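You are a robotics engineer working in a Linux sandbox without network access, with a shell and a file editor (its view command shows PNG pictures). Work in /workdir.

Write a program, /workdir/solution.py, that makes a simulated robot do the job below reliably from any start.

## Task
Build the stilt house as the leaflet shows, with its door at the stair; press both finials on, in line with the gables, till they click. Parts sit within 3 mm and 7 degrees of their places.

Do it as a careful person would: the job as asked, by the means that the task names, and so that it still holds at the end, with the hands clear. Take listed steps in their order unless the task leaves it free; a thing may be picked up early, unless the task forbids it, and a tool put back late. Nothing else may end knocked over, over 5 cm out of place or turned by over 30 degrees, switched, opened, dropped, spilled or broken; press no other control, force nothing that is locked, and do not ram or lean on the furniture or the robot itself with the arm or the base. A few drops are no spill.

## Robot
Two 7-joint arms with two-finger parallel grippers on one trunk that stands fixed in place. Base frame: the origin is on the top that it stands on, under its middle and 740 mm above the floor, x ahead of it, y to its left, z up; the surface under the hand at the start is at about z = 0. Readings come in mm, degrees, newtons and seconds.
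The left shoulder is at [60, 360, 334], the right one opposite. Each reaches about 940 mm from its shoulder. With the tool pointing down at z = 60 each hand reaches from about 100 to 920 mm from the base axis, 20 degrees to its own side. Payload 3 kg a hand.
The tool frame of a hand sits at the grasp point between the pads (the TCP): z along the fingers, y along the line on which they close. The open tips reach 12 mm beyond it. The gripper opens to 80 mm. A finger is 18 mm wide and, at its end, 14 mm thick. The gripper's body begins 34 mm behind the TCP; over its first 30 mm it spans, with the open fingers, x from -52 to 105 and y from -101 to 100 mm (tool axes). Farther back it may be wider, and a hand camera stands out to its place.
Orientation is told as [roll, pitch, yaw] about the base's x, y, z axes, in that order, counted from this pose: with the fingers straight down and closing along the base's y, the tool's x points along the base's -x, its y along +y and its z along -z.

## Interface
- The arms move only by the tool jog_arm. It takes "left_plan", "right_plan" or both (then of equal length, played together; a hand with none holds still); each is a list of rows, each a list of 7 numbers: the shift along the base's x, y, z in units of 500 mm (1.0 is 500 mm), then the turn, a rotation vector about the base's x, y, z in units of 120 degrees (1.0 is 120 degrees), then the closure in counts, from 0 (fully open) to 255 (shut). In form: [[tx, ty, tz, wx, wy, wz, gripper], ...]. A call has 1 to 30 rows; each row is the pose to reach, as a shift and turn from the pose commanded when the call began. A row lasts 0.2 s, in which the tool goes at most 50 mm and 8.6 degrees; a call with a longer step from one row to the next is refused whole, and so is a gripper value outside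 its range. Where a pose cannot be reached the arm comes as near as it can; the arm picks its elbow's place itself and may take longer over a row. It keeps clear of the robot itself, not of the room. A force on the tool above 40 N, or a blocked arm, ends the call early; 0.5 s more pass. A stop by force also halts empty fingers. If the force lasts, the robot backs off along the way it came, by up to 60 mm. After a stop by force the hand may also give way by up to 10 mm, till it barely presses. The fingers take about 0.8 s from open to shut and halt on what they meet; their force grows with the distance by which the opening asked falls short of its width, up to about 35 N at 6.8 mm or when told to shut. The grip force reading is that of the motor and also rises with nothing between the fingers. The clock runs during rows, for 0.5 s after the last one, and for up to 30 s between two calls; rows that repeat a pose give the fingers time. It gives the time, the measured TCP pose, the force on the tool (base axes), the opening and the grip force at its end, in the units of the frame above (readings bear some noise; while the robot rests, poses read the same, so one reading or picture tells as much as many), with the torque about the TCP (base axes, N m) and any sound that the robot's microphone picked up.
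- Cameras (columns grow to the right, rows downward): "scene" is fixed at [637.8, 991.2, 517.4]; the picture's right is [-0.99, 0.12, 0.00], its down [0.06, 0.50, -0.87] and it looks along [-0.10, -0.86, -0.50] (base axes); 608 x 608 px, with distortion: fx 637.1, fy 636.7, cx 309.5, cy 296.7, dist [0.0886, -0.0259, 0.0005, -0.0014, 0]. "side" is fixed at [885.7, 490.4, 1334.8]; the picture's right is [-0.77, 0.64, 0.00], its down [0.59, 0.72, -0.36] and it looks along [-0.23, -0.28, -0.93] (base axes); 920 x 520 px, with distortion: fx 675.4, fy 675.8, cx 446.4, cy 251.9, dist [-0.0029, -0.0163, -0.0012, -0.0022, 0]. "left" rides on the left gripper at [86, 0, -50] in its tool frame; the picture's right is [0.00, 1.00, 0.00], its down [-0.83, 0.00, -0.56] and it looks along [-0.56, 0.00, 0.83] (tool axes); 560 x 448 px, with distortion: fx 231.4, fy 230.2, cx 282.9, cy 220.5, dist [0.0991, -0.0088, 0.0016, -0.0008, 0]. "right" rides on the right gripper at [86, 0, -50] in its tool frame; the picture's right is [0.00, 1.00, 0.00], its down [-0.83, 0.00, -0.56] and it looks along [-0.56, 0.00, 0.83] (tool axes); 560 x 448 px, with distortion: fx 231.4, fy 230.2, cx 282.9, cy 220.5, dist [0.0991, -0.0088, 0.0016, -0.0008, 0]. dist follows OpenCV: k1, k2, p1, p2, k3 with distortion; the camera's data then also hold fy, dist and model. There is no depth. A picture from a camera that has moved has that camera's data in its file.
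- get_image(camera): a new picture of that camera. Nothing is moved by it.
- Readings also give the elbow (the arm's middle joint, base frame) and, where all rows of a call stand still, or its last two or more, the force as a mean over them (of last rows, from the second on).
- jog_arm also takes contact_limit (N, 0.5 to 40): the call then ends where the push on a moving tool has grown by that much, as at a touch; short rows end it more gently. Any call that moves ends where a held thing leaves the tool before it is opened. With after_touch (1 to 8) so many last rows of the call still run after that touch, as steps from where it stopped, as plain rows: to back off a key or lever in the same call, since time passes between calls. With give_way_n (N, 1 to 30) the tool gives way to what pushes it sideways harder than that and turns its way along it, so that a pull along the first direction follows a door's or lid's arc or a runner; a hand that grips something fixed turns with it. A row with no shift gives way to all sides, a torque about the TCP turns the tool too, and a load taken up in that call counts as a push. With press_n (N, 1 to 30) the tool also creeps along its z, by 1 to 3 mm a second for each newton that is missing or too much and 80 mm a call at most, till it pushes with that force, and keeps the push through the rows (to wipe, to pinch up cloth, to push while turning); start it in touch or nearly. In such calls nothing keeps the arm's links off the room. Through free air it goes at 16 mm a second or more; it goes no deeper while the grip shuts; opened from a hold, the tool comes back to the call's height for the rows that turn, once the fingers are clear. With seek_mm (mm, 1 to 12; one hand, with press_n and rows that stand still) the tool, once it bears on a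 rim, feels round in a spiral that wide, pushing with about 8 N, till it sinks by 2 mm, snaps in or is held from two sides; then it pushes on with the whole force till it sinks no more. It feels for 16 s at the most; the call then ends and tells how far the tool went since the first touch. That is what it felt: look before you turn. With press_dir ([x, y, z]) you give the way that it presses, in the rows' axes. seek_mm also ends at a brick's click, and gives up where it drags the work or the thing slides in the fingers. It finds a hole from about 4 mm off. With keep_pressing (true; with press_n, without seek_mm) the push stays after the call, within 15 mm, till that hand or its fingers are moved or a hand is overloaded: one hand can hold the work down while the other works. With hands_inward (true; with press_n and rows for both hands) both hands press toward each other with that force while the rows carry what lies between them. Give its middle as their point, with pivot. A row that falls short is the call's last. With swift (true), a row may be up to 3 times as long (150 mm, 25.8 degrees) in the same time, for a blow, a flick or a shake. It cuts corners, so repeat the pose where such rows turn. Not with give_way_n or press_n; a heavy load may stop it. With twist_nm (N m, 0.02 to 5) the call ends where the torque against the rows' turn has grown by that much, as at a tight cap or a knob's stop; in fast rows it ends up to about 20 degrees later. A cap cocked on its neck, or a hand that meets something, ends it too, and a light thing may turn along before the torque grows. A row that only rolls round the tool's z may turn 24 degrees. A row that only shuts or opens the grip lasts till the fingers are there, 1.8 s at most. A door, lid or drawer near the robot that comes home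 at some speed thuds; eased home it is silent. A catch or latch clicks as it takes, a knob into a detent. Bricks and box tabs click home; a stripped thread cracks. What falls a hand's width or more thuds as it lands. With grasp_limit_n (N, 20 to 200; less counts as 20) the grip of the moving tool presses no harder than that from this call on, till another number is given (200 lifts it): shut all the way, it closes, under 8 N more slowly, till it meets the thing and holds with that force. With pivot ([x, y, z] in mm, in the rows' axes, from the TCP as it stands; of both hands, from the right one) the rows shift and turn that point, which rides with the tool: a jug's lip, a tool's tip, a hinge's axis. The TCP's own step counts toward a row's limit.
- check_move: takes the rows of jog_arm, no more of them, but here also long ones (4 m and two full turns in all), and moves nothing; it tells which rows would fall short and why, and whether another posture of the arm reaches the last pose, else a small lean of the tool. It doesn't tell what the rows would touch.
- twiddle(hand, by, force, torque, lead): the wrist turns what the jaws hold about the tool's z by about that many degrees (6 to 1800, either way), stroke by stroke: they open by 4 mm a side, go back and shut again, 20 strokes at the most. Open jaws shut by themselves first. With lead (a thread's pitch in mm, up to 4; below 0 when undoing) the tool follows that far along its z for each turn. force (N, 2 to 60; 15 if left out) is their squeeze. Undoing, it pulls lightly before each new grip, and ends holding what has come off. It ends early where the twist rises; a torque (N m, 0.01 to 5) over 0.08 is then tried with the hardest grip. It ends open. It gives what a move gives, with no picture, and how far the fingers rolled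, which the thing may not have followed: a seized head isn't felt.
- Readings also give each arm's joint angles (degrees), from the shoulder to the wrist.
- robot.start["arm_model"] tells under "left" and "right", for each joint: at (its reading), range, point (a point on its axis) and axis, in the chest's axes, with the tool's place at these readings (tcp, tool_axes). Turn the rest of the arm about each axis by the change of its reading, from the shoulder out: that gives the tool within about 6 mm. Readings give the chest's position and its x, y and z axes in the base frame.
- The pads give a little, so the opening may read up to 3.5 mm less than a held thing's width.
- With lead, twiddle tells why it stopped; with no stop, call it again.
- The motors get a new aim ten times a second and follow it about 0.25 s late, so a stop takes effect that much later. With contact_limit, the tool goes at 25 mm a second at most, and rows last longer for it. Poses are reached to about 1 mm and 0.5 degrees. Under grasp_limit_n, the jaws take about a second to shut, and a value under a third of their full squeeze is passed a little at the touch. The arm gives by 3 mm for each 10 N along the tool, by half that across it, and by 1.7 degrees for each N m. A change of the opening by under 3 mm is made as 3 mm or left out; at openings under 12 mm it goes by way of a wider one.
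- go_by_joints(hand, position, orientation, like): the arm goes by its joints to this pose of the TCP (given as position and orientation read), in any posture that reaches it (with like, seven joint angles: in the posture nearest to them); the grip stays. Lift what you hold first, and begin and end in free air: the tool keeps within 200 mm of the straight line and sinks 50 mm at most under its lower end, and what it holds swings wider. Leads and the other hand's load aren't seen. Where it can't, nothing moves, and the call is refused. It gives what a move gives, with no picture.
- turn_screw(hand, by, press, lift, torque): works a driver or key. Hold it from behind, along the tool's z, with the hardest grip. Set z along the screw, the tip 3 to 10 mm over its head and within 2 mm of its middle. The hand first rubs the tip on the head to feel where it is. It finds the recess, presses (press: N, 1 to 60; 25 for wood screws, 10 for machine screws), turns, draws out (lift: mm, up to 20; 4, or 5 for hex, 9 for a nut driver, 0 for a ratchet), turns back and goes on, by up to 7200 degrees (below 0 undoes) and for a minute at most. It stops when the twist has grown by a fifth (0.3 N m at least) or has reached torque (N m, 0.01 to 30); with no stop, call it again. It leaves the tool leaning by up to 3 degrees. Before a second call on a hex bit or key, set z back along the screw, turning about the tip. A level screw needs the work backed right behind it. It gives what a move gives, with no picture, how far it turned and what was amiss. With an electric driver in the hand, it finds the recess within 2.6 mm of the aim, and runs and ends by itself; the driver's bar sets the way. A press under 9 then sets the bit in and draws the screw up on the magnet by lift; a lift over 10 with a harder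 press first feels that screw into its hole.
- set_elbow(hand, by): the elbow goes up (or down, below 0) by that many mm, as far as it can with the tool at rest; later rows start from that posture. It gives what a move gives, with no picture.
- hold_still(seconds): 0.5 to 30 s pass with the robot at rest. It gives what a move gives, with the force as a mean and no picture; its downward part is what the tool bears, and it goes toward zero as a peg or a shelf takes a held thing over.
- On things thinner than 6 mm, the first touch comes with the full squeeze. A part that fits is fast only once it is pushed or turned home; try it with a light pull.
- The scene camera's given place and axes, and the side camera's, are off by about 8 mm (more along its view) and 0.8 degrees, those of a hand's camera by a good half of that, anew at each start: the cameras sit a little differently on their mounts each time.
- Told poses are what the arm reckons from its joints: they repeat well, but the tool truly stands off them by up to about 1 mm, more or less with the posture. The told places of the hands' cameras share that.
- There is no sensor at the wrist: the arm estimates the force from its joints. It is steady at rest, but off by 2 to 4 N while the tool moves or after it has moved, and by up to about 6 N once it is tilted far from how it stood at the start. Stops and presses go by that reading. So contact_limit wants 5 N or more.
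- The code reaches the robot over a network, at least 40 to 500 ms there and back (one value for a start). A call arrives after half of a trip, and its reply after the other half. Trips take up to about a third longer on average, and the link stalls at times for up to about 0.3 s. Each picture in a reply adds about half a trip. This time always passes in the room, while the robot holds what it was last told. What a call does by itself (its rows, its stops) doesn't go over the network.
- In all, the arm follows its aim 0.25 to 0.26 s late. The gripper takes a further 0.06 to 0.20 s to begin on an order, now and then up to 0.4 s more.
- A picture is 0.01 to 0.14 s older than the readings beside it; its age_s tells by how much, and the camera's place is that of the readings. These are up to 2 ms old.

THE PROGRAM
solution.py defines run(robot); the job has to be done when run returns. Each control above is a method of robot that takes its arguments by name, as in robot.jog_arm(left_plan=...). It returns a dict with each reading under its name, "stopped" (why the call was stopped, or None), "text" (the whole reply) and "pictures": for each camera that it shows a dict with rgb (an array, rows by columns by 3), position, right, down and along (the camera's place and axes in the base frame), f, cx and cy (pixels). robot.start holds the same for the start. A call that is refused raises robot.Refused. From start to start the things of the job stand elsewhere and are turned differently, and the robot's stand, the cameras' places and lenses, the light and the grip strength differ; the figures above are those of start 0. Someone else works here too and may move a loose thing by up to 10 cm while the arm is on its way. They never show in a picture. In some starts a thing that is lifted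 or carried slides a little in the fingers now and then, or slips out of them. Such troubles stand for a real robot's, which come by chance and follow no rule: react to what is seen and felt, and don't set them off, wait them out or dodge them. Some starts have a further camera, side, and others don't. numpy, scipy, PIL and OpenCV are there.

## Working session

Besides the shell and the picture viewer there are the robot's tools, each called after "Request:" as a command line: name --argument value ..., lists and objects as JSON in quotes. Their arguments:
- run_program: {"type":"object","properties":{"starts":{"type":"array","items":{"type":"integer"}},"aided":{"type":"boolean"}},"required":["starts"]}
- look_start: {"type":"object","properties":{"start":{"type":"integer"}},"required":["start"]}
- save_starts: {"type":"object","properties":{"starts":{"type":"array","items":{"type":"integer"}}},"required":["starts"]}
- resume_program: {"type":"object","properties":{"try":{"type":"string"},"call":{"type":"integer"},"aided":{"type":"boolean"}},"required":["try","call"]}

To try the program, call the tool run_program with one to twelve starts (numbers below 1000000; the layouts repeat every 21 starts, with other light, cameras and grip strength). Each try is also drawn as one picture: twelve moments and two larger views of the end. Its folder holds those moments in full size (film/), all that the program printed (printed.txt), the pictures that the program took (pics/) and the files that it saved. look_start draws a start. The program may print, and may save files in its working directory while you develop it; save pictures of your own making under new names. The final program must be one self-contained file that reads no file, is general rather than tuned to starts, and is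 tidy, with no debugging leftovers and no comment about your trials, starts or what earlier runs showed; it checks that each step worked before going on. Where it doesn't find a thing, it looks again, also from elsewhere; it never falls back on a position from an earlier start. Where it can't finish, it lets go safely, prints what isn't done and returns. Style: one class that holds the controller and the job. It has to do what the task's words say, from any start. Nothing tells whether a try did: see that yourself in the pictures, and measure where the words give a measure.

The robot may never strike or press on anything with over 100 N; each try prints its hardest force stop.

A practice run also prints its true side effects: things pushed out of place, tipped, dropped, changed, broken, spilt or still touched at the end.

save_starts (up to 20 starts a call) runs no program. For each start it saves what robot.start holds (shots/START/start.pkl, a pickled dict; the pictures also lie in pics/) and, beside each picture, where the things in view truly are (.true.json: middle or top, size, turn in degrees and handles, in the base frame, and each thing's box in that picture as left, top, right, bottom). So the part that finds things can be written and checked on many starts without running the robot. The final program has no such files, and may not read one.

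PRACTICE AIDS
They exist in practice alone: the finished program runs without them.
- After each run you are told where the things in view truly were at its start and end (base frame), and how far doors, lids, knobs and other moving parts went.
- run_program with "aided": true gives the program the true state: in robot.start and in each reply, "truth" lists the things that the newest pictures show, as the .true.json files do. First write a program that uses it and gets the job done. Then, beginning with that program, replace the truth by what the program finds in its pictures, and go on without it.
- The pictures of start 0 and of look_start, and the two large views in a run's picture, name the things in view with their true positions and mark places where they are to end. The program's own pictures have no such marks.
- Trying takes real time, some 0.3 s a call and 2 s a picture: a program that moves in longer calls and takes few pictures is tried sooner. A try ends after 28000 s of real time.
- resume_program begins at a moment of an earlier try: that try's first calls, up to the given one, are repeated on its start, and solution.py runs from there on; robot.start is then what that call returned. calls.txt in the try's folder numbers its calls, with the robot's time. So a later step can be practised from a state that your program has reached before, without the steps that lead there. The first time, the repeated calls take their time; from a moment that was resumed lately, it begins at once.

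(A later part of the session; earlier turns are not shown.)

View /workdir/v/a.png

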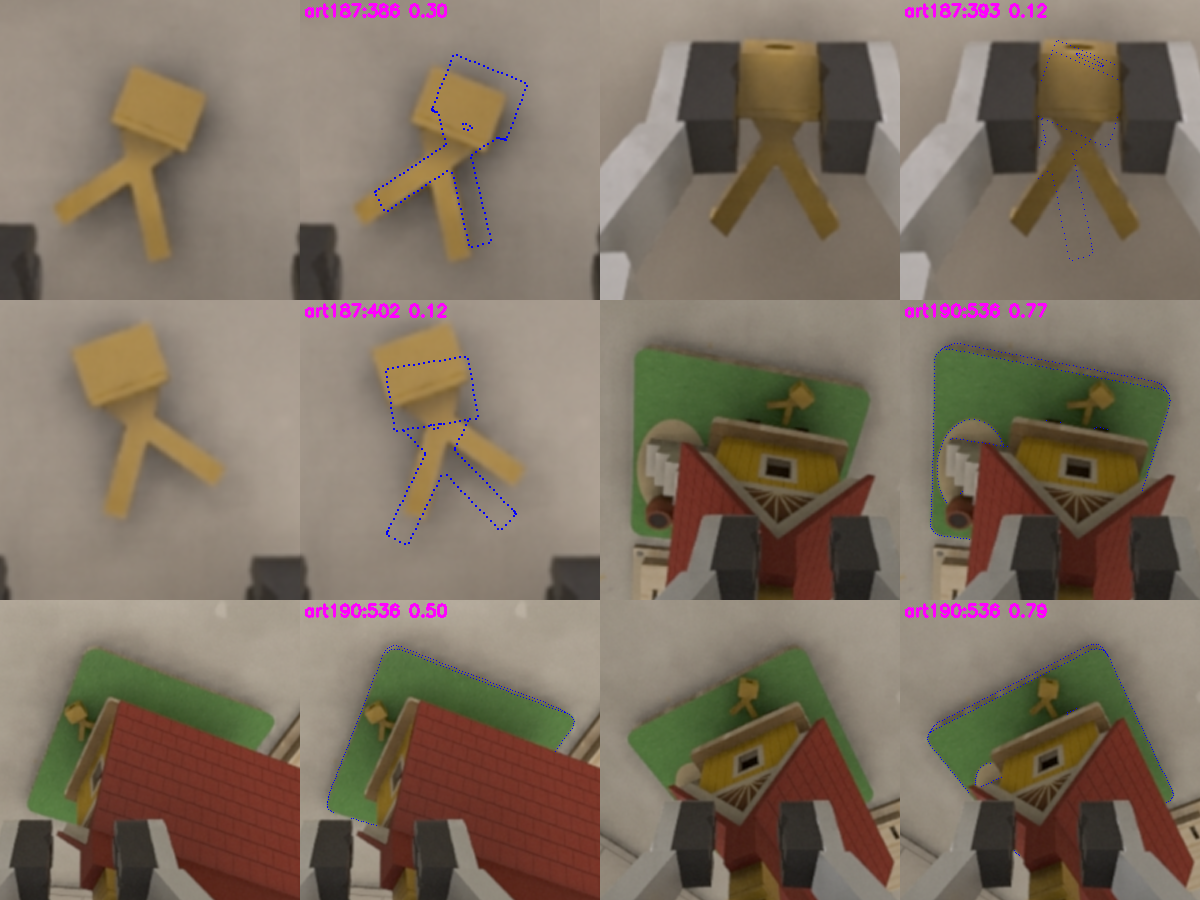

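```bash
cd /workdir; sed -n 1,228p src/p7_room.py
```

```text
    # ------------------------------------------------------------------ keeping clear

    def standing(self, *left_out):
        """The things that no hand holds; a missing one is taken to be where it was last."""
        return self.without(self.things + self.missing,
                            [*left_out, *(arm.load for arm in self.arms.values())])

    @staticmethod
    def box_distances(boxes, points):
        """The distance of each column of points from the nearest of some boxes."""
        outside = np.maximum(boxes[:, 0, :, None] - points, points - boxes[:, 1, :, None])
        return np.sqrt((np.maximum(outside, 0) ** 2).sum(axis=1).min(axis=0))

    def box_gap(self, boxes, pose, things, most=25.0):
        """How far boxes in a pose's frame are from some things."""
        inverse = inv(pose)
        for thing in things:
            seen, doubt = inverse @ thing.pose, 3 if thing.kind == "leaflet" else 0
            middle = self.carry(seen, thing.shape.middle)
            reach = abs(seen[:3, :3]) @ thing.shape.half + most + doubt
            near = ((boxes[:, 0] < middle + reach) & (boxes[:, 1] > middle - reach)).all(axis=1)
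            if most > 0 and near.any():
                points = np.float32(seen[:3, :3]) @ thing.shape.cloud + np.float32(seen[:3, 3:])
                most = min(most, self.box_distances(np.float32(boxes[near]), points).min() - doubt)
        return most

    @staticmethod
    def least(boxes, pose, axis):
        """The least coordinate along one of the base's axes of boxes in a pose's frame."""
        row = pose[..., axis, :3]
        reach = row @ boxes.sum(axis=1).T - abs(row) @ (boxes[:, 1] - boxes[:, 0]).T
        return reach.min(axis=-1) / 2 + pose[..., axis, 3]

    def hand_gap(self, tool, opening, things, most=25.0):
        """How far a hand is from things, from the shoulders' columns and from what lies behind.

        The very tips of the fingers do not count: they may come down on what a flat part lies on.
        """
        boxes, feet = self.hand_boxes(opening), self.feet
        columns = self.box_distances(boxes, self.carry(inv(tool), feet[:, :3]).T) - feet[:, 3]
        boxes[:2, 1, 2] -= 2
        if self.least(boxes[:2], tool, 2) < 2:
            return 0
        gap = min(self.least(boxes[2:], tool, 2), self.least(boxes, tool, 0), columns.min())
        return self.box_gap(boxes, tool, things, min(gap, most))

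    def load_gap(self, shape, pose, things):
        """How far a carried part is from things and the table, less the way that it may slide."""
        box = np.array([[shape.middle - shape.half, shape.middle + shape.half]])
        height, slide = self.carry(pose, shape.corners)[:, 2].min(), min(0.4 * shape.radius, 20)
        return min(height, self.box_gap(box, pose, things, 25 + slide)) - slide

    def link_gap(self, arm, things):
        """How far an arm's links are from the table and from things."""
        balls = self.link_balls(arm)
        gap = (balls[:, 2] - balls[:, 3]).min()
        for thing in things:
            reach = norm(balls[:, :3] - self.middle(thing), axis=1) - thing.shape.radius
            near = balls[reach - balls[:, 3] < 25]
            if len(near):
                gap = min(gap, (cdist(near[:, :3], self.points(thing, 3)) - near[:, 3:]).min() - 5)
        return gap

    def gap_between(self, arm, other):
        first, second = self.arm_balls(arm), self.arm_balls(other)
        return (cdist(first[:, :3], second[:, :3]) - first[:, 3:] - second[:, 3]).min()

    def gap_to_things(self, arm, things):
        """How far an arm with its hand and load is from things."""
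        gaps = [self.hand_gap(arm.tool, arm.opening, things), self.link_gap(arm, things)]
        if arm.load:
            gaps.append(self.load_gap(arm.load.shape, arm.tool @ arm.grasp, things))
        return min(gaps)

    def gap(self, arm):
        """How far an arm with its hand and load is from all else."""
        return min(self.gap_to_things(arm, self.standing()), self.gap_between(arm, self.other(arm)))

    @staticmethod
    def leeway(arm, joints):
        """How far the joint nearest to a limit is from it."""
        return abs(arm.limits - joints[:, None]).min()

    def stance(self, arm, tool, **changes):
        """An arm as it would stand with its tool at a pose, or None if it does not reach it.

        An arm that holds a part may go a little farther than one that has yet to choose its grip.
        """
        shift, turn = self.difference(arm.tool, tool)
        near, grace = arm.load and norm(shift) < 120 and norm(turn) < 20, 2 * bool(arm.load)
        joints = self.solve(arm, tool, arm.joints, 15) if near else self.posture_for(arm, tool)
        if joints is None or self.leeway(arm, joints) < (2.5 if near else 5 - grace):
            return None
        strain = max(14 - abs(arm.limits[6] - joints[6]).min(), abs(joints[2]) - 40, abs(joints[4]) - 120)
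        return self.changed(arm, tool=tool, joints=joints, **changes) if near or strain < 2 * grace else None

    def following(self, arm, poses):
        """An arm as it would stand at each of these poses in turn, as far as it gets."""
        joints, least = arm.joints, min(2.3, self.leeway(arm, arm.joints))
        for pose in poses:
            joints = self.solve(arm, pose, joints)
            if joints is None or self.leeway(arm, joints) < least:
                return
            yield self.changed(arm, tool=pose, joints=joints)

    def follow(self, arm, poses):
        """An arm's stances at all these poses, or None if it falls short."""
        stances = list(self.following(arm, poses))
        return stances if len(stances) == len(poses) else None

    def porches(self, stance):
        """Poses by way of which a tool may come or go: straight above, or upright and well out."""
        tool, shoulder = stance.tool, stance.points[0, :2]
        out = tool[:2, 3] - shoulder
        place = (*(shoulder + self.unit(out) * np.clip(norm(out), 400, 600)), tool[2, 3])
        upright = self.pose(place, (0, 0, self.twist(self.TOOL_DOWN, tool))) @ self.TOOL_DOWN
        for height in (170, 240, 310, 390):
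            above, beside = (self.raised(pose, max(0, height - pose[2, 3])) for pose in (tool, upright))
            yield from ([above], [above, beside], [beside])

    def clear_run(self, start, poses, gap):
        """An arm's stances at these poses for as long as it stays clear by a measure.

        An arm that starts in a tight spot has to gain room as it goes.
        """
        slack = gap(start) - 1

        def is_clear(stance):
            return gap(stance) > min(self.TRAVEL_GAP - 3, slack + 0.2 * norm((stance.tool - start.tool)[:2]))

        return list(itertools.takewhile(is_clear, self.following(start, poses)))

    def leg(self, start, corners, gap):
        """Stances a row apart on a clear way through corners, resting at each; or None."""
        stances = [start]
        for corner in corners:
            last = stances[-1]
            if not np.allclose(last.tool, corner, atol=0.01):
                poses = self.arc(last, last.tool, corner, self.twist(last.tool, corner))
                way = self.clear_run(last, poses, gap)
                if len(way) < len(poses):
                    return None
                stances += way + way[-1:]
        return stances

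    def may_swing(self, stance, joints):
        """Whether an arm has room to change into another posture with its tool where it is."""
        count = int(abs(joints - stance.joints).max() / 8) + 2
        for passing in np.linspace(stance.joints, joints, count):
            tool = self.chain(stance, passing)[0]
            if (norm((tool - stance.tool)[:, 3]) > 120 or
                    self.gap(self.changed(stance, tool=tool, joints=passing)) < self.TRAVEL_GAP + 6):
                return False
        untried = all(norm((stance.tool - vain)[:, 3]) > 80 for vain in stance.vain[-4:])
        return untried and stance.tool[2, 3] > 160

    def crossing(self, leaving, coming):
        """The legs that join a way out to a way in, which is given from its end; or None.

        The arm's posture drifts as it goes. So the way between is followed from both its ends,
        and where they meet the arm changes from the one posture into the other.
        """
        here, there = leaving[-1], coming[-1]
        twist, bearable = self.twist(here.tool, there.tool), min(14, self.leeway(there, coming[0].joints) - 2)
        for turn in (twist, twist - 360 * np.sign(twist)):
            poses = [here.tool] + self.arc(here, here.tool, there.tool, turn)
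            ahead = self.clear_run(here, poses, self.gap)
            behind = self.clear_run(there, poses[::-1], self.gap)
            shared = range(len(poses) - len(behind), len(ahead))
            for k in sorted({shared[n * (len(shared) - 1) // 2] for n in range(3) if shared}):
                first = leaving + ahead[:k + 1]
                second = behind[:len(poses) - k][::-1] + coming[::-1]
                before, after = first[-1], second[0]
                drift = abs(before.joints - after.joints).max()
                if drift < bearable and self.keeps_to(before, second):
                    return [first + second[1:]]
                if drift < 150 and self.keeps_to(after, second) and self.may_swing(before, after.joints):
                    return [first, second]
        return None

    def keeps_to(self, start, stances):
        """Whether an arm that follows the tool of these stances ends in about the last one's posture."""
        way = self.follow(start, [stance.tool for stance in stances])
        return way is not None and abs(way[-1].joints - stances[-1].joints).max() < 14

    def route(self, arm, goal):
        """A clear way to a stance, as legs of stances with a change of posture between; or None."""
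        ends = (arm, self.changed(arm, tool=goal.tool, joints=goal.joints))
        if self.gap(ends[1]) < 8:
            return None
        porches = [[[]] + list(self.porches(end)) for end in ends]
        way = functools.cache(lambda end, k: self.leg(ends[end], porches[end][k], self.gap))
        pairs = itertools.product(*(range(len(each)) for each in porches))
        pairs = sorted(pairs, key=lambda pair: max(pair) + 2 * abs(pair[0] - pair[1]))
        usable = ((way(0, out), way(1, back)) for out, back in pairs if way(0, out) and way(1, back))
        return next(filter(None, itertools.starmap(self.crossing, itertools.islice(usable, 25))), None)

    def try_travel(self, arm, goal):
        """Takes an arm to a stance if there is a clear way. Tells whether it got there."""
        legs = goal and self.route(arm, goal)
        return bool(legs) and all(
            (leg is legs[0] or self.change_posture(arm, leg[0].joints))
            and self.jog(arm, self.paced(arm, [each.tool for each in leg])) for leg in legs)

    def paced(self, arm, poses):
        """Poses a row apart that lead a tool through these. A part is carried at a gentle pace."""
        poses = list(itertools.dropwhile(lambda pose: np.allclose(pose, arm.tool, atol=0.01), poses))
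        step = self.CARRYING_SHIFT if arm.load else self.ROW_SHIFT
        return [pose for ends in zip([arm.tool] + poses, poses) for pose in self.line(*ends, step)]

    def park(self, arm, *others):
        """Takes an arm up and out to its own side, if it can be, clear of some stances of the other."""
        side = np.sign(arm.points[0, 1])
        stances = (self.stance(arm, self.pose((x, side * y, 320)) @ self.TOOL_DOWN)
                   for x, y in ((480, 440), (420, 540), (560, 380), (330, 700)))
        stances = sorted(filter(None, stances),
                         key=lambda stance: any(self.gap_between(stance, other) < 25 for other in others))
        return any(self.try_travel(arm, stance) for stance in stances)

    def travel(self, arm, goal):
        """Takes an arm to a stance, after sending the other arm aside if need be."""
        for aside in (None, self.other(arm), arm, self.other(arm)):
            if aside:
                self.park(aside, *[goal] * (aside is not arm))
            if self.try_travel(arm, goal):
                return
        arm.vain.append(goal.tool)
        raise RuntimeError(f"the {arm.name} hand finds no way")
```

```bash
cd /workdir; grep -h -B1 "^Trying again: the finial has left" runs/0[34]*/log.txt | grep MISS | wc -l; for f in runs/0{32,35,41}_*/log.txt; do grep -A12 "MISS.*held" $f | awk -v f=$f '/MISS.*held/{m=$0} /best place/{if(m){print substr(f,6,12), substr(m,index(m,"MISS")+5,70), "->", substr($0,index($0,"views")+8,24); m=""}}'; done | sed 's/by lose//' | sort -k2,2 | cut -c1-130
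```

```text
20
041_start187 finial  m0.39 at [563.9 335.  121. ] held -> [564.  335.   16.2] [0.5
041_start190 finial  m0.82 at [598.8 227.7 230.7] held -> [549.5 149.6  25.7] [-0.
041_start195 finial  m0.83 at [592.1 259.3  70.4] held -> [594.1 272.5   7.8] [-0.
041_start195 finial  m0.85 at [615.9 326.1  67.6] held -> [602.3 300.1   7.6] [-0.
032_start126 floor  m0.87 at [617.5 347.3 164. ] held -> [617.5 348.7  18. ] [-0.
035_start151 floor  m0.81 at [609.6 329.6 118.3] held -> [611.9 333.3  17.2] [0.0
032_start126 jar  m0.62 at [622.8 420.7 162. ] held -> [603.1 555.4  16.7] [-0.
041_start189 jar  m0.63 at [621.7 570.9 159.1] held -> [601.9 568.5  11.6] [-0.
032_start130 roof  m0.77 at [409.9 342.5  85.1] held -> [410.  332.   44.8] [-0.
041_start189 roof  m0.81 at [445.6 314.7 145.1] held -> [408.1 312.5  44.8] [0.0
041_start195 roof  m0.81 at [456.7 290.1 144.9] held -> [465.3 292.6  44.4] [0.0
032_start135 stair  m0.83 at [662.2 314.7 167.3] held -> [697.5 429.4   8. ] [-0.
032_start135 stair  m0.87 at [656.8 421.9 164.9] held -> [560.8 497.2  30. ] [0.9
041_start195 stair  m0.74 at [586.8 269.6 145.3] held -> [560.7 287.1  28.3] [0.0
032_start127 stilt  m0.80 at [ 497.  -244.7   92.2] held -> [ 497.3 -244.7   41.5] [
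032_start133 stilt  m0.78 at [ 492.2 -160.5  226.7] held -> [ 528.6 -192.3    9.4] [
035_start150 stilt  m0.80 at [ 573.  -104.3  154.7] held -> [ 573.1 -161.9   17.6] [
035_start159 stilt  m0.74 at [ 467.2 -193.8   73. ] held -> [ 502.4 -124.7   25.2] [
035_start159 stilt  m0.77 at [ 518.6 -200.5  155.3] held -> [ 467.2 -199.2    4.9] [
041_start178 stilt  m0.77 at [461.5  87.1  91. ] held -> [460.4  86.9  41.8] [-0.
041_start195 stilt  m0.79 at [635.7  44.8 154.6] held -> [663.5 -42.    5.3] [0.8
041_start178 window wall  m0.55 at [ 507.6 -110.7   86.2] held -> [ 507.9 -100.1   45.1] [
041_start190 window wall  m0.53 at [635.9 379.8 149.4] held -> [562.4 345.6   2.1] [-1.
```

```bash
cd /workdir; grep -n "def hand_boxes" -A16 src/*.py | cut -d- -f3-; grep -n -E "^    [A-Z_]+(, [A-Z_]+)* = " src/p0_head.py | cut -c1-130; grep -n -A14 "HAND_BOXES\b.*=" src/p0_head.py | head -24; for k in board floor roof; do sed -n "/def ${k}_shape/,/return/p" src/p2_shapes.py | tail -7; done
```

```text
src/p3_arm.py:112:    def hand_boxes(opening):
        """The hand in its tool frame as boxes by two corners; the first four are the fingers."""
        half = opening / 2
        return np.array([[(-9.5, half, -10), (9.5, half + 15, 12)],
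                         [(-9.5, -half - 15, -10), (9.5, -half, 12)],
                         [(-11, half, -36), (11, half + 26, -10)],
                         [(-11, -half - 26, -36), (11, -half, -10)],
                         [(-21, -102, -52), (21, 102, -34)],
                         [(-32, -104, -105), (32, 104, -52)],
                         [(-53, -18, -88), (-27, 18, -37)],
                         [(70, -16, -90), (107, 16, -43)],
                         [(30, -8, -100), (75, 8, -65)],
                         [(-47, -100, -155), (47, 100, -100)]], float)

36:    HANDS = ("left", "right")
37:    TOOL_DOWN = np.diag([-1.0, 1.0, -1.0, 1.0])
38:    CAMERA_PLACE = np.array([86.0, 0.0, -50.0])
39:    CAMERA_AXIS = np.array([-0.56, 0.0, 0.83])
40:    FULL_OPENING = 80.0
41:    EMPTY = 0.5  # the opening under which shut fingers hold nothing
43:    TINTS = {"any": (0, 0, 1, 0, 0), "grey": (-60, 300, 0, 0.16, 2), "pale": (28, 65, 0.12, 0.33, 2),
47:    COLOURS = list(TINTS)
48:    RACKS = {"wall rack": ("window wall", "door wall", "gable", "gable"), "stilt rack": ("stilt",) * 4}
49:    FIXTURES = (*RACKS, "leaflet")
51:    OUTLOOKS = {"right": [((500, -170, 0), 400, 10, 72), ((520, -170, 0), 400, 90, 65),
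57:    CUBE_EDGES = np.array([np.roll((share, a, b), k) for a in (0, 1) for b in (0, 1)
59:    DEPTH_GRID = 4  # pixels to a cell of a depth map
60:    LEAST_MERIT = 0.35  # from which a part counts as made out in the pictures
61:    SHALLOW = (9.6, 10.4, 11.2, 12)  # how far the tool stays back from a flat part held by its edges
62:    SMALL = 45  # the radius up to which a part may be tumbled, or gripped anyhow
63:    FAIR_COST = 150  # from which it is better to lay a part down and grip it anew
64:    NUDGES = (0, 0, 2, -2, 4, -4)  # how far aside of its aim, along the pads, a part is set in at each try
65:    PASSING_SLACK = 12  # how much wider than a part the fingers open when it goes from hand to hand
66:    TRAVEL_GAP = 14.0  # the room that an arm on its way keeps to all else
67:    ROW_SHIFT, CARRYING_SHIFT, ROW_TURN = 45.0, 16.0, 8.0  # the longest steps from row to row
        marks = [self.rectangle(0, -53.5, 33, 55), self.oval(47, -62, 10.4, 24)]
        marks += [np.array(pair) for pair in zip(yard, np.roll(yard, -1, axis=0))
                  if abs(pair[0][0] + pair[1][0]) > 36 or pair[0][1] < -60]

        def paint(point, normal):
            if normal[2] < 0.5:
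                return "any"
        signs = list(itertools.product((-1, 1), repeat=2))
        holes = [self.oval(44 * x, 21 * y, 3.7, 12) for x, y in signs]
        holes += [self.rectangle(34 * x, 35.5 * y, 20.4, 5.4) for x, y in signs]
        holes += [self.rectangle(x, 0, 5.4, 36.4) for x in (-59.5, 59.5)]
        solids = [self.prism(self.rounded(142, 96, 3), 0, 8),
                  self.prism(self.rectangle(0, 0, 55.8, 5.8), 8, 36)]
        return self.make_shape(
        for side in (-1, 1):
            slope = [(59.1 * side, 0), (53.9 * side, 0), (0, 64.1), (0, 70.3)]
            solids += [self.prism(slope, -71, 71, 0),
                       self.turned([(3, 82), (3, 88), (1.8, 90)], 57 * side)]

        def paint(point, normal):
            return "red" if point[2] < 82.1 and normal[2] > -0.1 else "any"
```

```bash
cd /workdir/dev; cat > t22.py <<'E'
"""t22.py seeds: a small part lies round or under the house; KIND=finial|jar|stair"""
from fake2 import *
import os
def near_house(seed,kind):
    rng=np.random.default_rng(seed); b=layout(seed%21); b.seats=b.make_seats(); b.make_seats=lambda:b.seats
    n=rng.choice(ORDER[kind])
    for seat in b.seats[:n]:
        t=b.candidates(seat)[0]; t.pose=b.home(seat); t.seat=seat; seat.clicked=True
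    th=b.candidates(b.seats[n])[0]; others=b.standing(th)
    while True:
        p=rng.uniform((-125,-110),(125,135)); spot=b.carry(b.board.pose,np.array([*p,0]))[:2]
        turn={'finial':(0,90,0),'jar':(90,0,0),'stair':(0,90,0),'stilt':(90,0,0)}[kind]
        T=b.lying_poses(th,spot,b.spun(rng.uniform(0,360))@b.pose(turn=turn))[0]; th.pose=T
        lv=b.levels(b.points(th,4),b.ledges(others))
        if np.ptp(lv)>6 and (lv>lv.max()-3).mean()<0.65: continue
        th.pose=b.raised(T,lv.max())
        if sum(b.within(o,b.raised(th.pose,1)[:3,3]+th.shape.cloud.T@th.pose[:3,:3].T).sum() for o in others)==0: break
    th.astray=True
    for arm in b.arms.values():
        st=b.stance(arm,b.pose((480,440*np.sign(arm.points[0,1]),320))@b.TOOL_DOWN); arm.tool,arm.joints=st.tool,st.joints
    return b,th,p
if __name__=='__main__':
  for a in map(int,sys.argv[1:]):
    b,th,p=near_house(a,os.environ.get('KIND','finial'))
    for s in b.seats: s.mishaps=15
    recover(b,f'{a} at {p-(0,23)} head{int(b.has_headroom(th,th.pose))}')
E
export OMP_NUM_THREADS=1 OPENBLAS_NUM_THREADS=1; seq 1 60 | timeout 570 xargs -P2 -n3 python t22.py 2>&1 | sed 's/up\[[^]]*\]//; s/the finial cannot be gripped//' | sort -n | cut -c1-110
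```

```text
1 at [113. -98.] head1 finial [442. -36.  12.]  ok 12s fini l 40/50 c90; fini l 0/0 c0; fini l 15/15 c159 g5; 
2 at [25. 45.] head0 finial [575.  13.  26.]  FAIL  6s 
3 at [-66.  63.] head0 finial [510.  72.  26.]  FAIL  7s 
4 at [  3. 106.] head1 finial [604. 236.   8.]  ok 24s fini l 50/50 c218 g2; fini l 40/50 c91
5 at [77. -7.] head0 finial [515. 137.  26.]  FAIL  6s 
6 at [122.  22.] head1 finial [475.  12.   8.]  ok 24s fini l 30/60 c97 g8; fini l 0/0 c3; fini l 20/20 c228; 
7 at [80. 62.] head1 finial [454. 204.  26.]  ok 37s fini l 60/60 c395 g3
8 at [122. -55.] head1 finial [482.  22.   8.]  ok 19s fini l 45/45 c321 g7; fini l 40/50 c94 g8
9 at [54. 91.] head1 finial [479. 130.   8.]  ok 37s fini l 40/50 c93 g8; fini l 0/0 c1; fini r 20/20 c255 g3;
10 at [-73.  70.] head1 finial [441. 181.  26.]  ok 15s fini l 50/50 c433 g2; fini l 40/50 c92
11 at [-0. 14.] head0 finial [473. 117.  26.]  FAIL  11s fini l 40/50 c93 g8; fini l 0/0 c5
12 at [-38. -77.] head1 finial [503. 140.  26.]  FAIL  29s 
13 at [-106.   99.] head1 finial [386.  -6.   8.]  FAIL  75s 
14 at [-35.  39.] head0 finial [595. 143.  26.]  FAIL  8s fini l 40/50 c91; fini l 0/0 c5
15 at [ 79. -49.] head0 finial [632.  46.  26.]  FAIL  6s 
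16 at [-79.  37.] head0 finial [611.  55.  26.]  FAIL  8s 
17 at [-85.   4.] head0 finial [695.  33.  26.]  FAIL  7s 
18 at [117.   5.] head1 finial [602.  99.   8.]  ok 38s fini r 20/20 c201 g7; PASS r w19.3>16 leans 55/55
19 at [28. 42.] head0 finial [467. 205.  26.]  FAIL  6s 
20 at [ -23. -115.] head1 finial [644.  56.  26.]  ok 31s fini r 40/40 c138 g3; PASS r w34.3>16 leans 63/63
21 at [26. 41.] head0 finial [552.  28.  26.]  FAIL  15s fini l 20/20 c32; fini l 20/70 c97 g7; fini l 0/0 c2
22 at [ -75. -111.] head1 finial [432. 152.  26.]  ok 33s fini l 45/45 c249 g4; PASS l w19.3>16 leans 74/74
23 at [-70.  43.] head0 finial [670.  21.  26.]  FAIL  8s fini l 40/50 c93; fini l 0/0 c2
24 at [16.  7.] head0 finial [575. 147.  26.]  FAIL  10s fini l 40/50 c92; fini l 0/0 c1
25 at [-125.  -80.] head1 finial [444.  78.   8.]  ok 22s fini l 20/20 c201 g6; fini l 20/70 c109 g6
26 at [78.  1.] head0 finial [507. 138.  26.]  FAIL  6s 
27 at [ -47. -103.] head1 finial [616. 167.  26.]  ok 7s fini l 30/60 c97 g8; fini l 0/0 c3; fini l 30/60 c124
28 at [-112.  -52.] head1 finial [469. -19.   8.]  FAIL  19s 
29 at [ 2. -6.] head0 finial [594.  88.  26.]  FAIL  6s 
30 at [-62.  25.] head0 finial [557.  21.  26.]  FAIL  11s fini l 40/50 c93 g8; fini l 0/0 c1
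31 at [-81. 107.] head1 finial [437. 219.   8.]  ok 2s fini l 45/45 c112
32 at [ 47. 105.] head1 finial [514. 211.   8.]  ok 28s fini l 20/20 c244; PASS l w37.8>16 leans 58/58
33 at [17. 89.] head1 finial [675. 106.   8.]  FAIL  49s 
34 at [-4. 60.] head0 finial [428.  94.  26.]  FAIL  22s fini l 40/40 c155 g4; fini l 40/50 c94; fini l 0/0 c1
35 at [-10.  96.] head1 finial [616. 201.   8.]  ok 28s fini l 40/50 c91; fini l 0/0 c5; fini l 45/45 c293 g5;
36 at [ 94. -73.] head1 finial [649.  24.  26.]  ok 33s fini l 40/50 c92 g8; fini l 0/0 c5; fini r 50/50 c147 
37 at [87. 38.] head1 finial [448.  25.  26.]  FAIL  32s fini l 20/20 c38 g8; fini l 40/50 c91; fini l 0/0 c2
38 at [-63.  43.] head0 finial [663.   1.  26.]  FAIL  11s fini l 10/80 c130 g5; fini l 0/0 c3
39 at [20. 61.] head0 finial [501. 150.  26.]  FAIL  6s 
40 at [48. 98.] head1 finial [476. 264.   8.]  ok 5s fini l 45/45 c229 g5; fini l 40/50 c93
41 at [  67. -102.] head1 finial [647. 146.  26.]  ok 31s fini l 30/30 c273 g3; PASS l w37.8>16 leans 65/65
42 at [-101.  106.] head1 finial [693.   6.   8.]  ok 5s fini l 30/60 c93
43 at [-114. -128.] head1 finial [416. 191.   8.]  ok 3s fini l 10/80 c130 g5
44 at [-60. -34.] head0 finial [656.  97.  26.]  FAIL  6s 
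45 at [ 7. 54.] head0 finial [527. 143.  26.]  FAIL  6s 
46 at [ 109. -112.] head1 finial [666.   2.   8.]  ok 27s fini r 40/40 c98; PASS r w34.3>16 leans 61/61
47 at [ 63. -19.] head0 finial [527. 123.  26.]  FAIL  11s fini l 40/50 c94; fini l 0/0 c1
48 at [24. -7.] head0 finial [566.  59.  26.]  FAIL  11s fini l 30/60 c97 g8; fini l 0/0 c3
49 at [ 23. -37.] head0 finial [517. 108.  26.]  FAIL  12s fini l 20/70 c96; fini l 0/0 c1
50 at [83.  1.] head0 finial [550.  19.  26.]  FAIL  7s 
51 at [-48. -71.] head1 finial [650.  45.  26.]  FAIL  35s fini l 40/50 c93 g8; fini l 0/0 c1
52 at [19. -6.] head0 finial [524.  96.  26.]  FAIL  7s 
53 at [ 55. -52.] head0 finial [533.  55.  26.]  FAIL  7s 
54 at [-93.  94.] head1 finial [666. 215.   8.]  ok 34s fini l 40/50 c91; fini l 0/0 c0; fini l 40/40 c123 g4;
55 at [ 93. -80.] head1 finial [571. 186.  26.]  ok 6s fini l 40/50 c122 g6
56 at [-121.  107.] head1 finial [506. 207.   8.]  ok 30s fini l 40/50 c91; fini l 0/0 c5; fini l 10/10 c16; f
57 at [-78. -15.] head0 finial [472.  66.  26.]  FAIL  9s fini l 40/50 c92 g8; fini l 0/0 c5
```

```bash
cd /workdir; sed -n 1,34p src/p90_stock.py; sed -n 50,226p src/p90_stock.py
```

```text
    # ------------------------------------------------------------------ taking stock

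    def look_from(self, arm, target, distance, heading, dip):
        """A view of a point from there, or None if the hand does not get there."""
        stance = self.stance(arm, self.view_pose(target, distance, heading, dip))
        roomy = stance and self.gap_to_things(stance, self.standing()) > 24
        return self.look(arm) if roomy and self.try_travel(arm, stance) else None

    def look_over(self, hand):
        """Views from high up of a hand's side of the table."""
        views = [self.look_from(self.arms[hand], *outlook) for outlook in self.OUTLOOKS[hand]]
        return [view for view in views if view]

    def look_about(self, place, distance, dip, count):
        """Views of a place from some sides, by the nearer hand as far as it gets there."""
        views, taken = [], []
        for arm in sorted(self.arms.values(), key=lambda each: norm(each.points[0] - place)):
            if len(views) < count and not arm.load:
                self.keep_away(self.other(arm), place)
                side = np.sign(arm.points[0, 1])
                for heading in -side * np.array([0, 80, 160, -70, 120, 40, -35, 200]):
                    wanted = len(views) < count and all(abs((heading - each + 180) % 360 - 180) > 35
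                                                        for each in taken)
                    if wanted and (view := self.look_from(arm, place, distance, heading, dip)):
                        views.append(view)
                        taken.append(heading)
        return views

    def keep_away(self, arm, place):
        """Parks an arm that stands near a place."""
        balls = self.arm_balls(arm)
        if (norm(balls[:, :2] - place[:2], axis=1) - balls[:, 3]).min() < 170:
            self.park(arm)

    def discover(self, kind, views):
        """Finds a thing as it is laid out; if the views do not show it, it is sought in more."""
        for more in (None, "left", "right"):
            views = views + (self.look_over(more) if more else [])
            thing, merit = self.find(kind, views, self.first_rests(kind))
            if merit > (0.1 if kind == "board" else 0.25):
                self.things.append(thing)
                return thing
        raise RuntimeError(f"no {kind} is seen")

    def add_rack(self, kind):
        """Puts a rack under the row of parts that stand in it."""
        places = np.array([thing.pose[:2, 3] for thing in self.things if thing.kind in self.RACKS[kind]])
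        x, y = np.linalg.svd(places - places.mean(axis=0))[2][0]
        pose = self.pose((*places.mean(axis=0), 0), (0, 0, np.degrees(np.arctan2(y, x))))
        self.things.append(self.make_thing(kind, pose))

    def calibrate(self, views, things, reaches):
        """Finds how both cameras sit on their mounts from things that many views share."""
        for view in views:
            view.play = 0.3
        groups = [([thing], self.on_level(4, 4)) for thing in things]
        self.fit(views, groups, reaches, eyes=list(self.arms.values()))

    def calibrate_roughly(self, views):
        """Turns each view so that it shows the board in its place, and calibrates from that."""
        pose, aligned = self.board.pose, []
        for view in views:
            merit = self.search_about(self.board, [view], pose, self.spread(10, (0, 0, 2)),
                                      self.spread(5, 1))
            if merit > 0.45:
                camera = self.camera(view)
                view.offset = inv(camera) @ pose @ inv(self.board.pose) @ camera
                aligned.append(view)
            self.board.pose = pose
        self.calibrate(aligned, [self.board], (2, 3, 2, 2))

    def tell_walls_apart(self, views):
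        """Swaps the two walls if the views suit that better."""
        walls = [thing for thing in self.things if thing.kind in ("window wall", "door wall")]
        merits = []
        for _ in range(2):
            walls[0].pose, walls[1].pose = walls[1].pose, walls[0].pose
            merits.append(sum(self.merit(wall, views) for wall in walls))
        if merits[0] > merits[1]:
            walls[0].pose, walls[1].pose = walls[1].pose, walls[0].pose

    def take_stock(self):
        """Finds the board, the leaflet and all parts, and calibrates both cameras on them."""
        sides = {hand: self.look_over(hand) for hand in ("right", "left")}
        views = sides["right"] + sides["left"]
        self.board = self.discover("board", views)
        self.calibrate_roughly(views)
        self.discover("leaflet", views)
        for rack, kinds in self.RACKS.items():
            for kind in kinds:
                self.discover(kind, sides["right"])
            self.add_rack(rack)
        self.tell_walls_apart(sides["right"])
        for kind in ("roof", "floor", "jar", "finial", "finial", "stair"):
            self.discover(kind, sides["left"])
        for arm in self.arms.values():
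            side = np.sign(arm.points[0, 1])
            near = (self.look_from(arm, self.middle(self.board), 240, -side * heading, dip)
                    for heading, dip in ((160, 75), (80, 55), (0, 70)))
            views += [view for view in near if view]
            self.park(arm)
        parts = [thing for thing in self.things if thing.kind != "leaflet"]
        self.calibrate(views, parts, (4, 3, 2, 1.5, 1.5))
        corners = np.vstack([self.corners(thing)[:, :2] for thing in self.things])
        self.table = corners.min(axis=0), corners.max(axis=0)

    # ------------------------------------------------------------------ finding a part again

    def best_place(self, thing, views, distance):
        """Where the views best show a missing part, with the merit.

        It may be where it was, in a seat close by, shifted on the table, or fallen over.
        """
        near, found = (self.middle(thing), distance), []
        seats = [seat for seat in self.seats if seat.kind == thing.kind and not self.occupant(seat)
                 and norm((self.home(seat) - thing.pose)[:2, 3]) < 12]
        seated = [min(self.goals(seat), key=lambda goal: abs(self.twist(goal, thing.pose))) for seat in seats]
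        for pose in [thing.pose] + seated:
            same = self.changed(thing, pose=pose)
            found.append((same, self.search_about(same, views, pose, self.spread(2, 4), self.spread(1.5, 2))))
        rests = np.array([self.first_rests(thing.kind)[0], thing.pose])
        for level in (True, False):
            if max(merit for _, merit in found) < 0.6:
                found.append(self.find(thing.kind, views, rests, near, level))
            rests = self.fallen_rests(thing.shape)
        return max(found, key=lambda each: each[1])

    def seek(self, thing):
        """Looks for a missing part about its last place, in ever wider rings. Returns the close views."""
        place, views = np.append(self.middle(thing)[:2], max(40, 0.6 * self.middle(thing)[2])), []
        for distance, dip, ring in ((270, 65, 200), (330, 48, 300), (420, 75, 900)):
            views += self.look_about(place, distance, dip, 3)
            found, merit = self.best_place(thing, views, ring) if views else (None, 0)
            if merit > 0.25:
                self.things.append(found)
                close = self.look_about(self.middle(found), 150 + thing.shape.radius, 60, 2)
                self.things.pop()
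                found, merit = self.best_place(found, close + views[-3:], 40)
                if merit > 0.4:
                    thing.pose = self.raised(found.pose, max(0, -self.lowest(found)))
                    return close + views
        raise RuntimeError(f"the {thing.kind} is not found again")

    def clash(self, one, other):
        """Whether two parts reach well into each other."""
        return any(self.depth_in(planes, self.carry(inv(outer.pose), self.points(inner))).max() > 4
                   for inner, outer in ((one, other), (other, one)) for planes in outer.shape.planes)

    def check_things(self, things, views):
        """Measures things anew in views that show them; those that are not there go missing.

        Parts that others have been built upon cannot have left their seats. A loose part
        cannot be where another one has come to lie.
        """
        for thing in things:
            if thing.seat and not self.has_headroom(thing, thing.pose):
                continue
            if self.is_loose(thing) and any(self.clash(thing, other) for other in self.things
                                            if other.astray and other is not thing):
                self.miss(thing)
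            elif sum(self.visible_edges(view, thing, self.things)[3].sum() for view in views) > 60:
                seen = self.changed(thing)
                self.things = self.without(self.things, [thing])
                merit = self.search_about(seen, views, seen.pose, self.spread(1.5, 2), self.spread(1.5, 2))
                self.things.append(thing)
                shift, turn = self.difference(thing.pose, seen.pose)
                if merit < 0.2 or (merit > 0.4 and (norm(shift) > 3.5 or norm(turn) > 6)):
                    self.miss(thing)

    def landed(self, thing):
        """The pose of a part that has sunk straight down onto what is below it."""
        points = self.points(thing, 4)
        heights = points[:, 2] - self.levels(points, self.standing(thing))
        return self.raised(thing.pose, -max(0, heights.min()))

    def miss(self, thing):
        """Notes that a thing is not where it was taken to be."""
        if self.holder(thing):
            self.holder(thing).load = None
            thing.pose = self.landed(thing)
        self.things = self.without(self.things, [thing])
        self.missing.append(thing)
        thing.seat, thing.astray = None, True

    def find_missing(self):
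        """Finds all missing parts again, and checks what lies round about them."""
        for arm in self.arms.values():
            if self.missing and not arm.load:
                self.back_off(arm)
        checked = []
        while self.missing:
            thing, start = self.missing[0], self.missing[0].pose
            views = self.seek(thing)
            if thing is self.board:
                for part in self.house()[1:]:
                    part.pose = thing.pose @ inv(start) @ part.pose
            self.things.append(self.missing.pop(0))
            self.measure_house(views)
            self.settle(thing)
            checked.append(thing)
            near = [each for each in self.without(self.standing(), checked + self.missing)
                    if each.kind not in self.FIXTURES
                    and norm(self.middle(each) - self.middle(thing)) < 120 + each.shape.radius]
            self.check_things(near, views)
            checked += near

    def back_off(self, arm):
        """Takes a low hand straight up, if it is free to go."""
        way = self.leg(arm, [self.raised(arm.tool, max(0, 170 - arm.tool[2, 3]))], self.gap)
        if way:
            self.jog(arm, [stance.tool for stance in way[1:]])
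```

```bash
cd /workdir; grep -n "def find\b" -B0 -A48 src/p6_search.py | cut -d- -f2-; cat dev/corpus.sh; for f in runs/0{32,33,35,37,41}_*/log.txt; do head -1 $f | tr ';' '\n' | awk -v f=$f '$2+0<0.42 && $2+0>0 && $1!="board" && $1!="leafle" {print substr(f,6,12),$0}'; done
```

```text
182:    def find(self, kind, views, rests, near=None, level=True):
        """The best thing of a kind that the views show and that is not known yet, with its merit.

        It lies in one of the rests, exactly so if level; near is a place and a distance from it.
        """
        shape, best, best_merit = self.shapes[kind], None, 0
        poses = np.vstack([self.guesses(shape, rests, view, 2500 if level else 7000) for view in views])
        places = poses[:, :3] @ np.append(shape.middle, 1)
        close = not near or norm(places[:, :2] - near[0][:2], axis=1) < near[1]
        poses = poses[self.on_table(places) & close]
        turn = min(20, 500 / shape.radius)
        spread = self.spread((7, 7, 0), (0, 0, turn)) if level else self.spread(6, 1.3 * turn)
        for pose in self.narrow_down(shape, poses, views, self.things, spread, 40 if level else 120):
            thing = self.make_thing(kind, pose)
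            self.fit(views, [([thing], self.on_level(3, 6) if level else self.spread(3, 6))], (3, 2, 2, 1.5))
            merit = self.merit(thing, views) if self.may_lie(thing) else 0
            if merit > best_merit:
                best, best_merit = thing, merit
        return best, best_merit

    def shrunk(self, view, thing):
        """A fixed copy of a view with fewer pixels, if a thing is so near that it shows very large."""
        scale = min(1, norm(self.camera(view)[:3, 3] - self.middle(thing)) / 170)
        image = cv2.resize(view.image, None, fx=scale, fy=scale, interpolation=cv2.INTER_AREA)
        return self.changed(view, image=image, maps=view.maps if scale == 1 else None, play=0,
                            focus=view.focus * scale, centre=(view.centre + 0.5) * scale - 0.5)

    def search_about(self, thing, views, pivot, spread, slack, count=900):
        """Moves a thing to where the views show it best, and tells its merit there.

        It is sought within a spread about a pivot's pose, and then fitted within the slack.
        """
        start, tried, views = thing.pose, [], [self.shrunk(view, thing) for view in views]
        poses = self.scattered(np.repeat(pivot[None], count, axis=0), spread) @ inv(pivot) @ start
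        others = self.without(self.things, [thing])
        found = self.narrow_down(thing.shape, poses, views, others, spread * 9 / np.sqrt(count))
        for bonus, pose in zip((1.2, 1, 1, 1), (start, *found)):
            thing.pose = pose
            self.fit([self.changed(view) for view in views], [([thing], slack)])
            merit = self.merit(thing, views) if self.may_hold(thing) else 0
            tried.append((bonus * merit, merit, thing.pose))
        _, merit, thing.pose = max(tried, key=lambda each: each[0])
        return merit

#!/bin/bash
# corpus.sh "kinds" first last out
cd /workdir/dev; export OMP_NUM_THREADS=1 OPENBLAS_NUM_THREADS=1 KINDS="$1"
seq $2 $3 | xargs -P2 -n1 timeout 400 python fake2.py > $4 2>&1
041_start190  stilt 0.30 [332 377  42]
```

```bash
cd /workdir/dev; cat rp.py | cut -c1-220; grep -h -A14 "== stair" ../runs/0{32,33,35,37,41}_*/log.txt | awk '/== stair/{s=1} /== (roof|fini)/{s=0} s&&/seat m/{print $3}' | sort | uniq -c | awk '{printf "%s:%s ",$2,$1}'; sed -n '/== stair/,/== roof/p' ../runs/037_start168/log.txt | grep -E "lower|rub|seat" | tail -4; python sn.py 041_start187:322 037_start168:$(sed -n '/== stair/,/== roof/p' ../runs/037_start168/log.txt | grep seat | tail -1 | sed 's/.*\[\([0-9]*\)\] seat.*/\1/')
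```

```text
"""offline access to recorded tries"""
from off import *
def records(run):
    run=glob.glob(f'/workdir/runs/{run}*')[0] if not run.startswith('/') else run
    f=open(run+'/replay.pkl','rb'); R=[]; SN=[]
    while True:
        try: r=pickle.load(f)
        except Exception: break
        (SN if r[0]=='snap' else R).append(r)
    return run,R,SN
def decode(rep):
    rep=dict(rep); rep['pictures']={k:dict(p,rgb=cv2.imdecode(p['rgb'],1)) for k,p in rep['pictures'].items()}; return rep
def from_state(st,start):
    b=B(NS(start=start))
    b.things=[NS(**dict(t,shape=b.shapes[t['kind']])) for t in st['things']]; b.board=([t for t in b.things if t.kind=='board']+[None])[0]
    for h,a in b.arms.items():
        vars(a).update(st['arms'][h])
        if isinstance(a.load,int): a.load=b.things[a.load]
    return b
def views_between(b,R,lo,hi):
    V={}
    for n in range(lo,hi+1):
        name,kw,rep=R[n]
        if name=='get_image': V[n]=b.make_view(b.arms[kw['camera']],decode(rep)['pictures'][kw['camera']])
        elif 'left_position' in rep: b.note_readings(rep)
    return V
def snap(R,sn):
    """sn: a snap record -> builder, views, subject things"""
    _,tag,st=sn; b=from_state(st,st.get('start') or START(R)); V=[]
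    for d in st['views']:
        pic=decode(R[d['call']][2])['pictures'][d['arm']]
        V.append(NS(**dict(d,arm=b.arms[d['arm']],maps=None,focus=np.array([pic['f'],pic['fy']]),centre=np.array([pic['cx'],pic['cy']]),image=cv2.GaussianBlur(pic['rgb'].astype(np.float32),(0,0),0.5))))
    return b,V,[b.things[i] if isinstance(i,int) else NS(**dict(i,shape=b.shapes[i['kind']])) for i in st['subjects']]
def START(R):
    return R[0][2] if 'arm_model' in R[0][2] else pickle.load(open('/workdir/shots/0/start.pkl','rb'))
def table_of(s, st):
    if isinstance(st.get('table'), tuple): return st['table']
    E = st['table']; P = np.mgrid[0:900:5, -700:900:5].reshape(2, -1).T; P = P[(P @ E[:, :2].T + E[:, 2]).max(1) < 0]
    P = np.vstack([P] + [s.carry(t.pose, t.shape.corners)[:, :2] for t in s.things if not t.astray]); return P.min(0), np.minimum(P.max(0), (750, 900))
def from_cp(path):
    st=pickle.load(open(path,'rb')); start=dict(st['start']); b=from_state(st,start); b.robot.Refused=KeyError
    b.table=table_of(b,st); b.missing=[NS(**dict(t,shape=b.shapes[t['kind']])) for t in st.get('missing',[])]
    pics=pickle.load(open('/workdir/shots/0/start.pkl','rb'))['pictures']
    for h,a in b.arms.items():
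        keep=dict(vars(a)); a.sightings=[]; a.told=a.tool=b.pose(START0[h+'_position'])@b.TOOL_DOWN; v=b.make_view(a,pics[h]); vars(a).update(keep); a.view=v
        if not hasattr(a,'vain'): a.vain=[]
    b.seats=b.make_seats()
    for t in b.things:
        if isinstance(t.seat,int): t.seat=b.seats[t.seat]
    b.make_seats=lambda:b.seats
    return b
START0=pickle.load(open('/workdir/shots/0/start.pkl','rb'))
m0.48:1 m0.58:1 m0.64:1 m0.65:1 m0.66:4 m0.68:3 m0.69:3 m0.70:2 m0.73:1 m0.75:3 m0.76:5 m0.77:2 m0.78:3 m0.79:3 m0.80:5 m0.81:6 m0.82:1 m0.83:2 m0.84:1 m0.85:1 m0.86:1 m0.87:1  lower 3.2 F [-0.2  0.   0. ] off [ 0.5 -0.7  3.2]
  rub 2 3.2 -> 1.7
 [419] seat m0.48 [-0.3  1.7  1.7] [ 3.1 -0.1  1.2]
```

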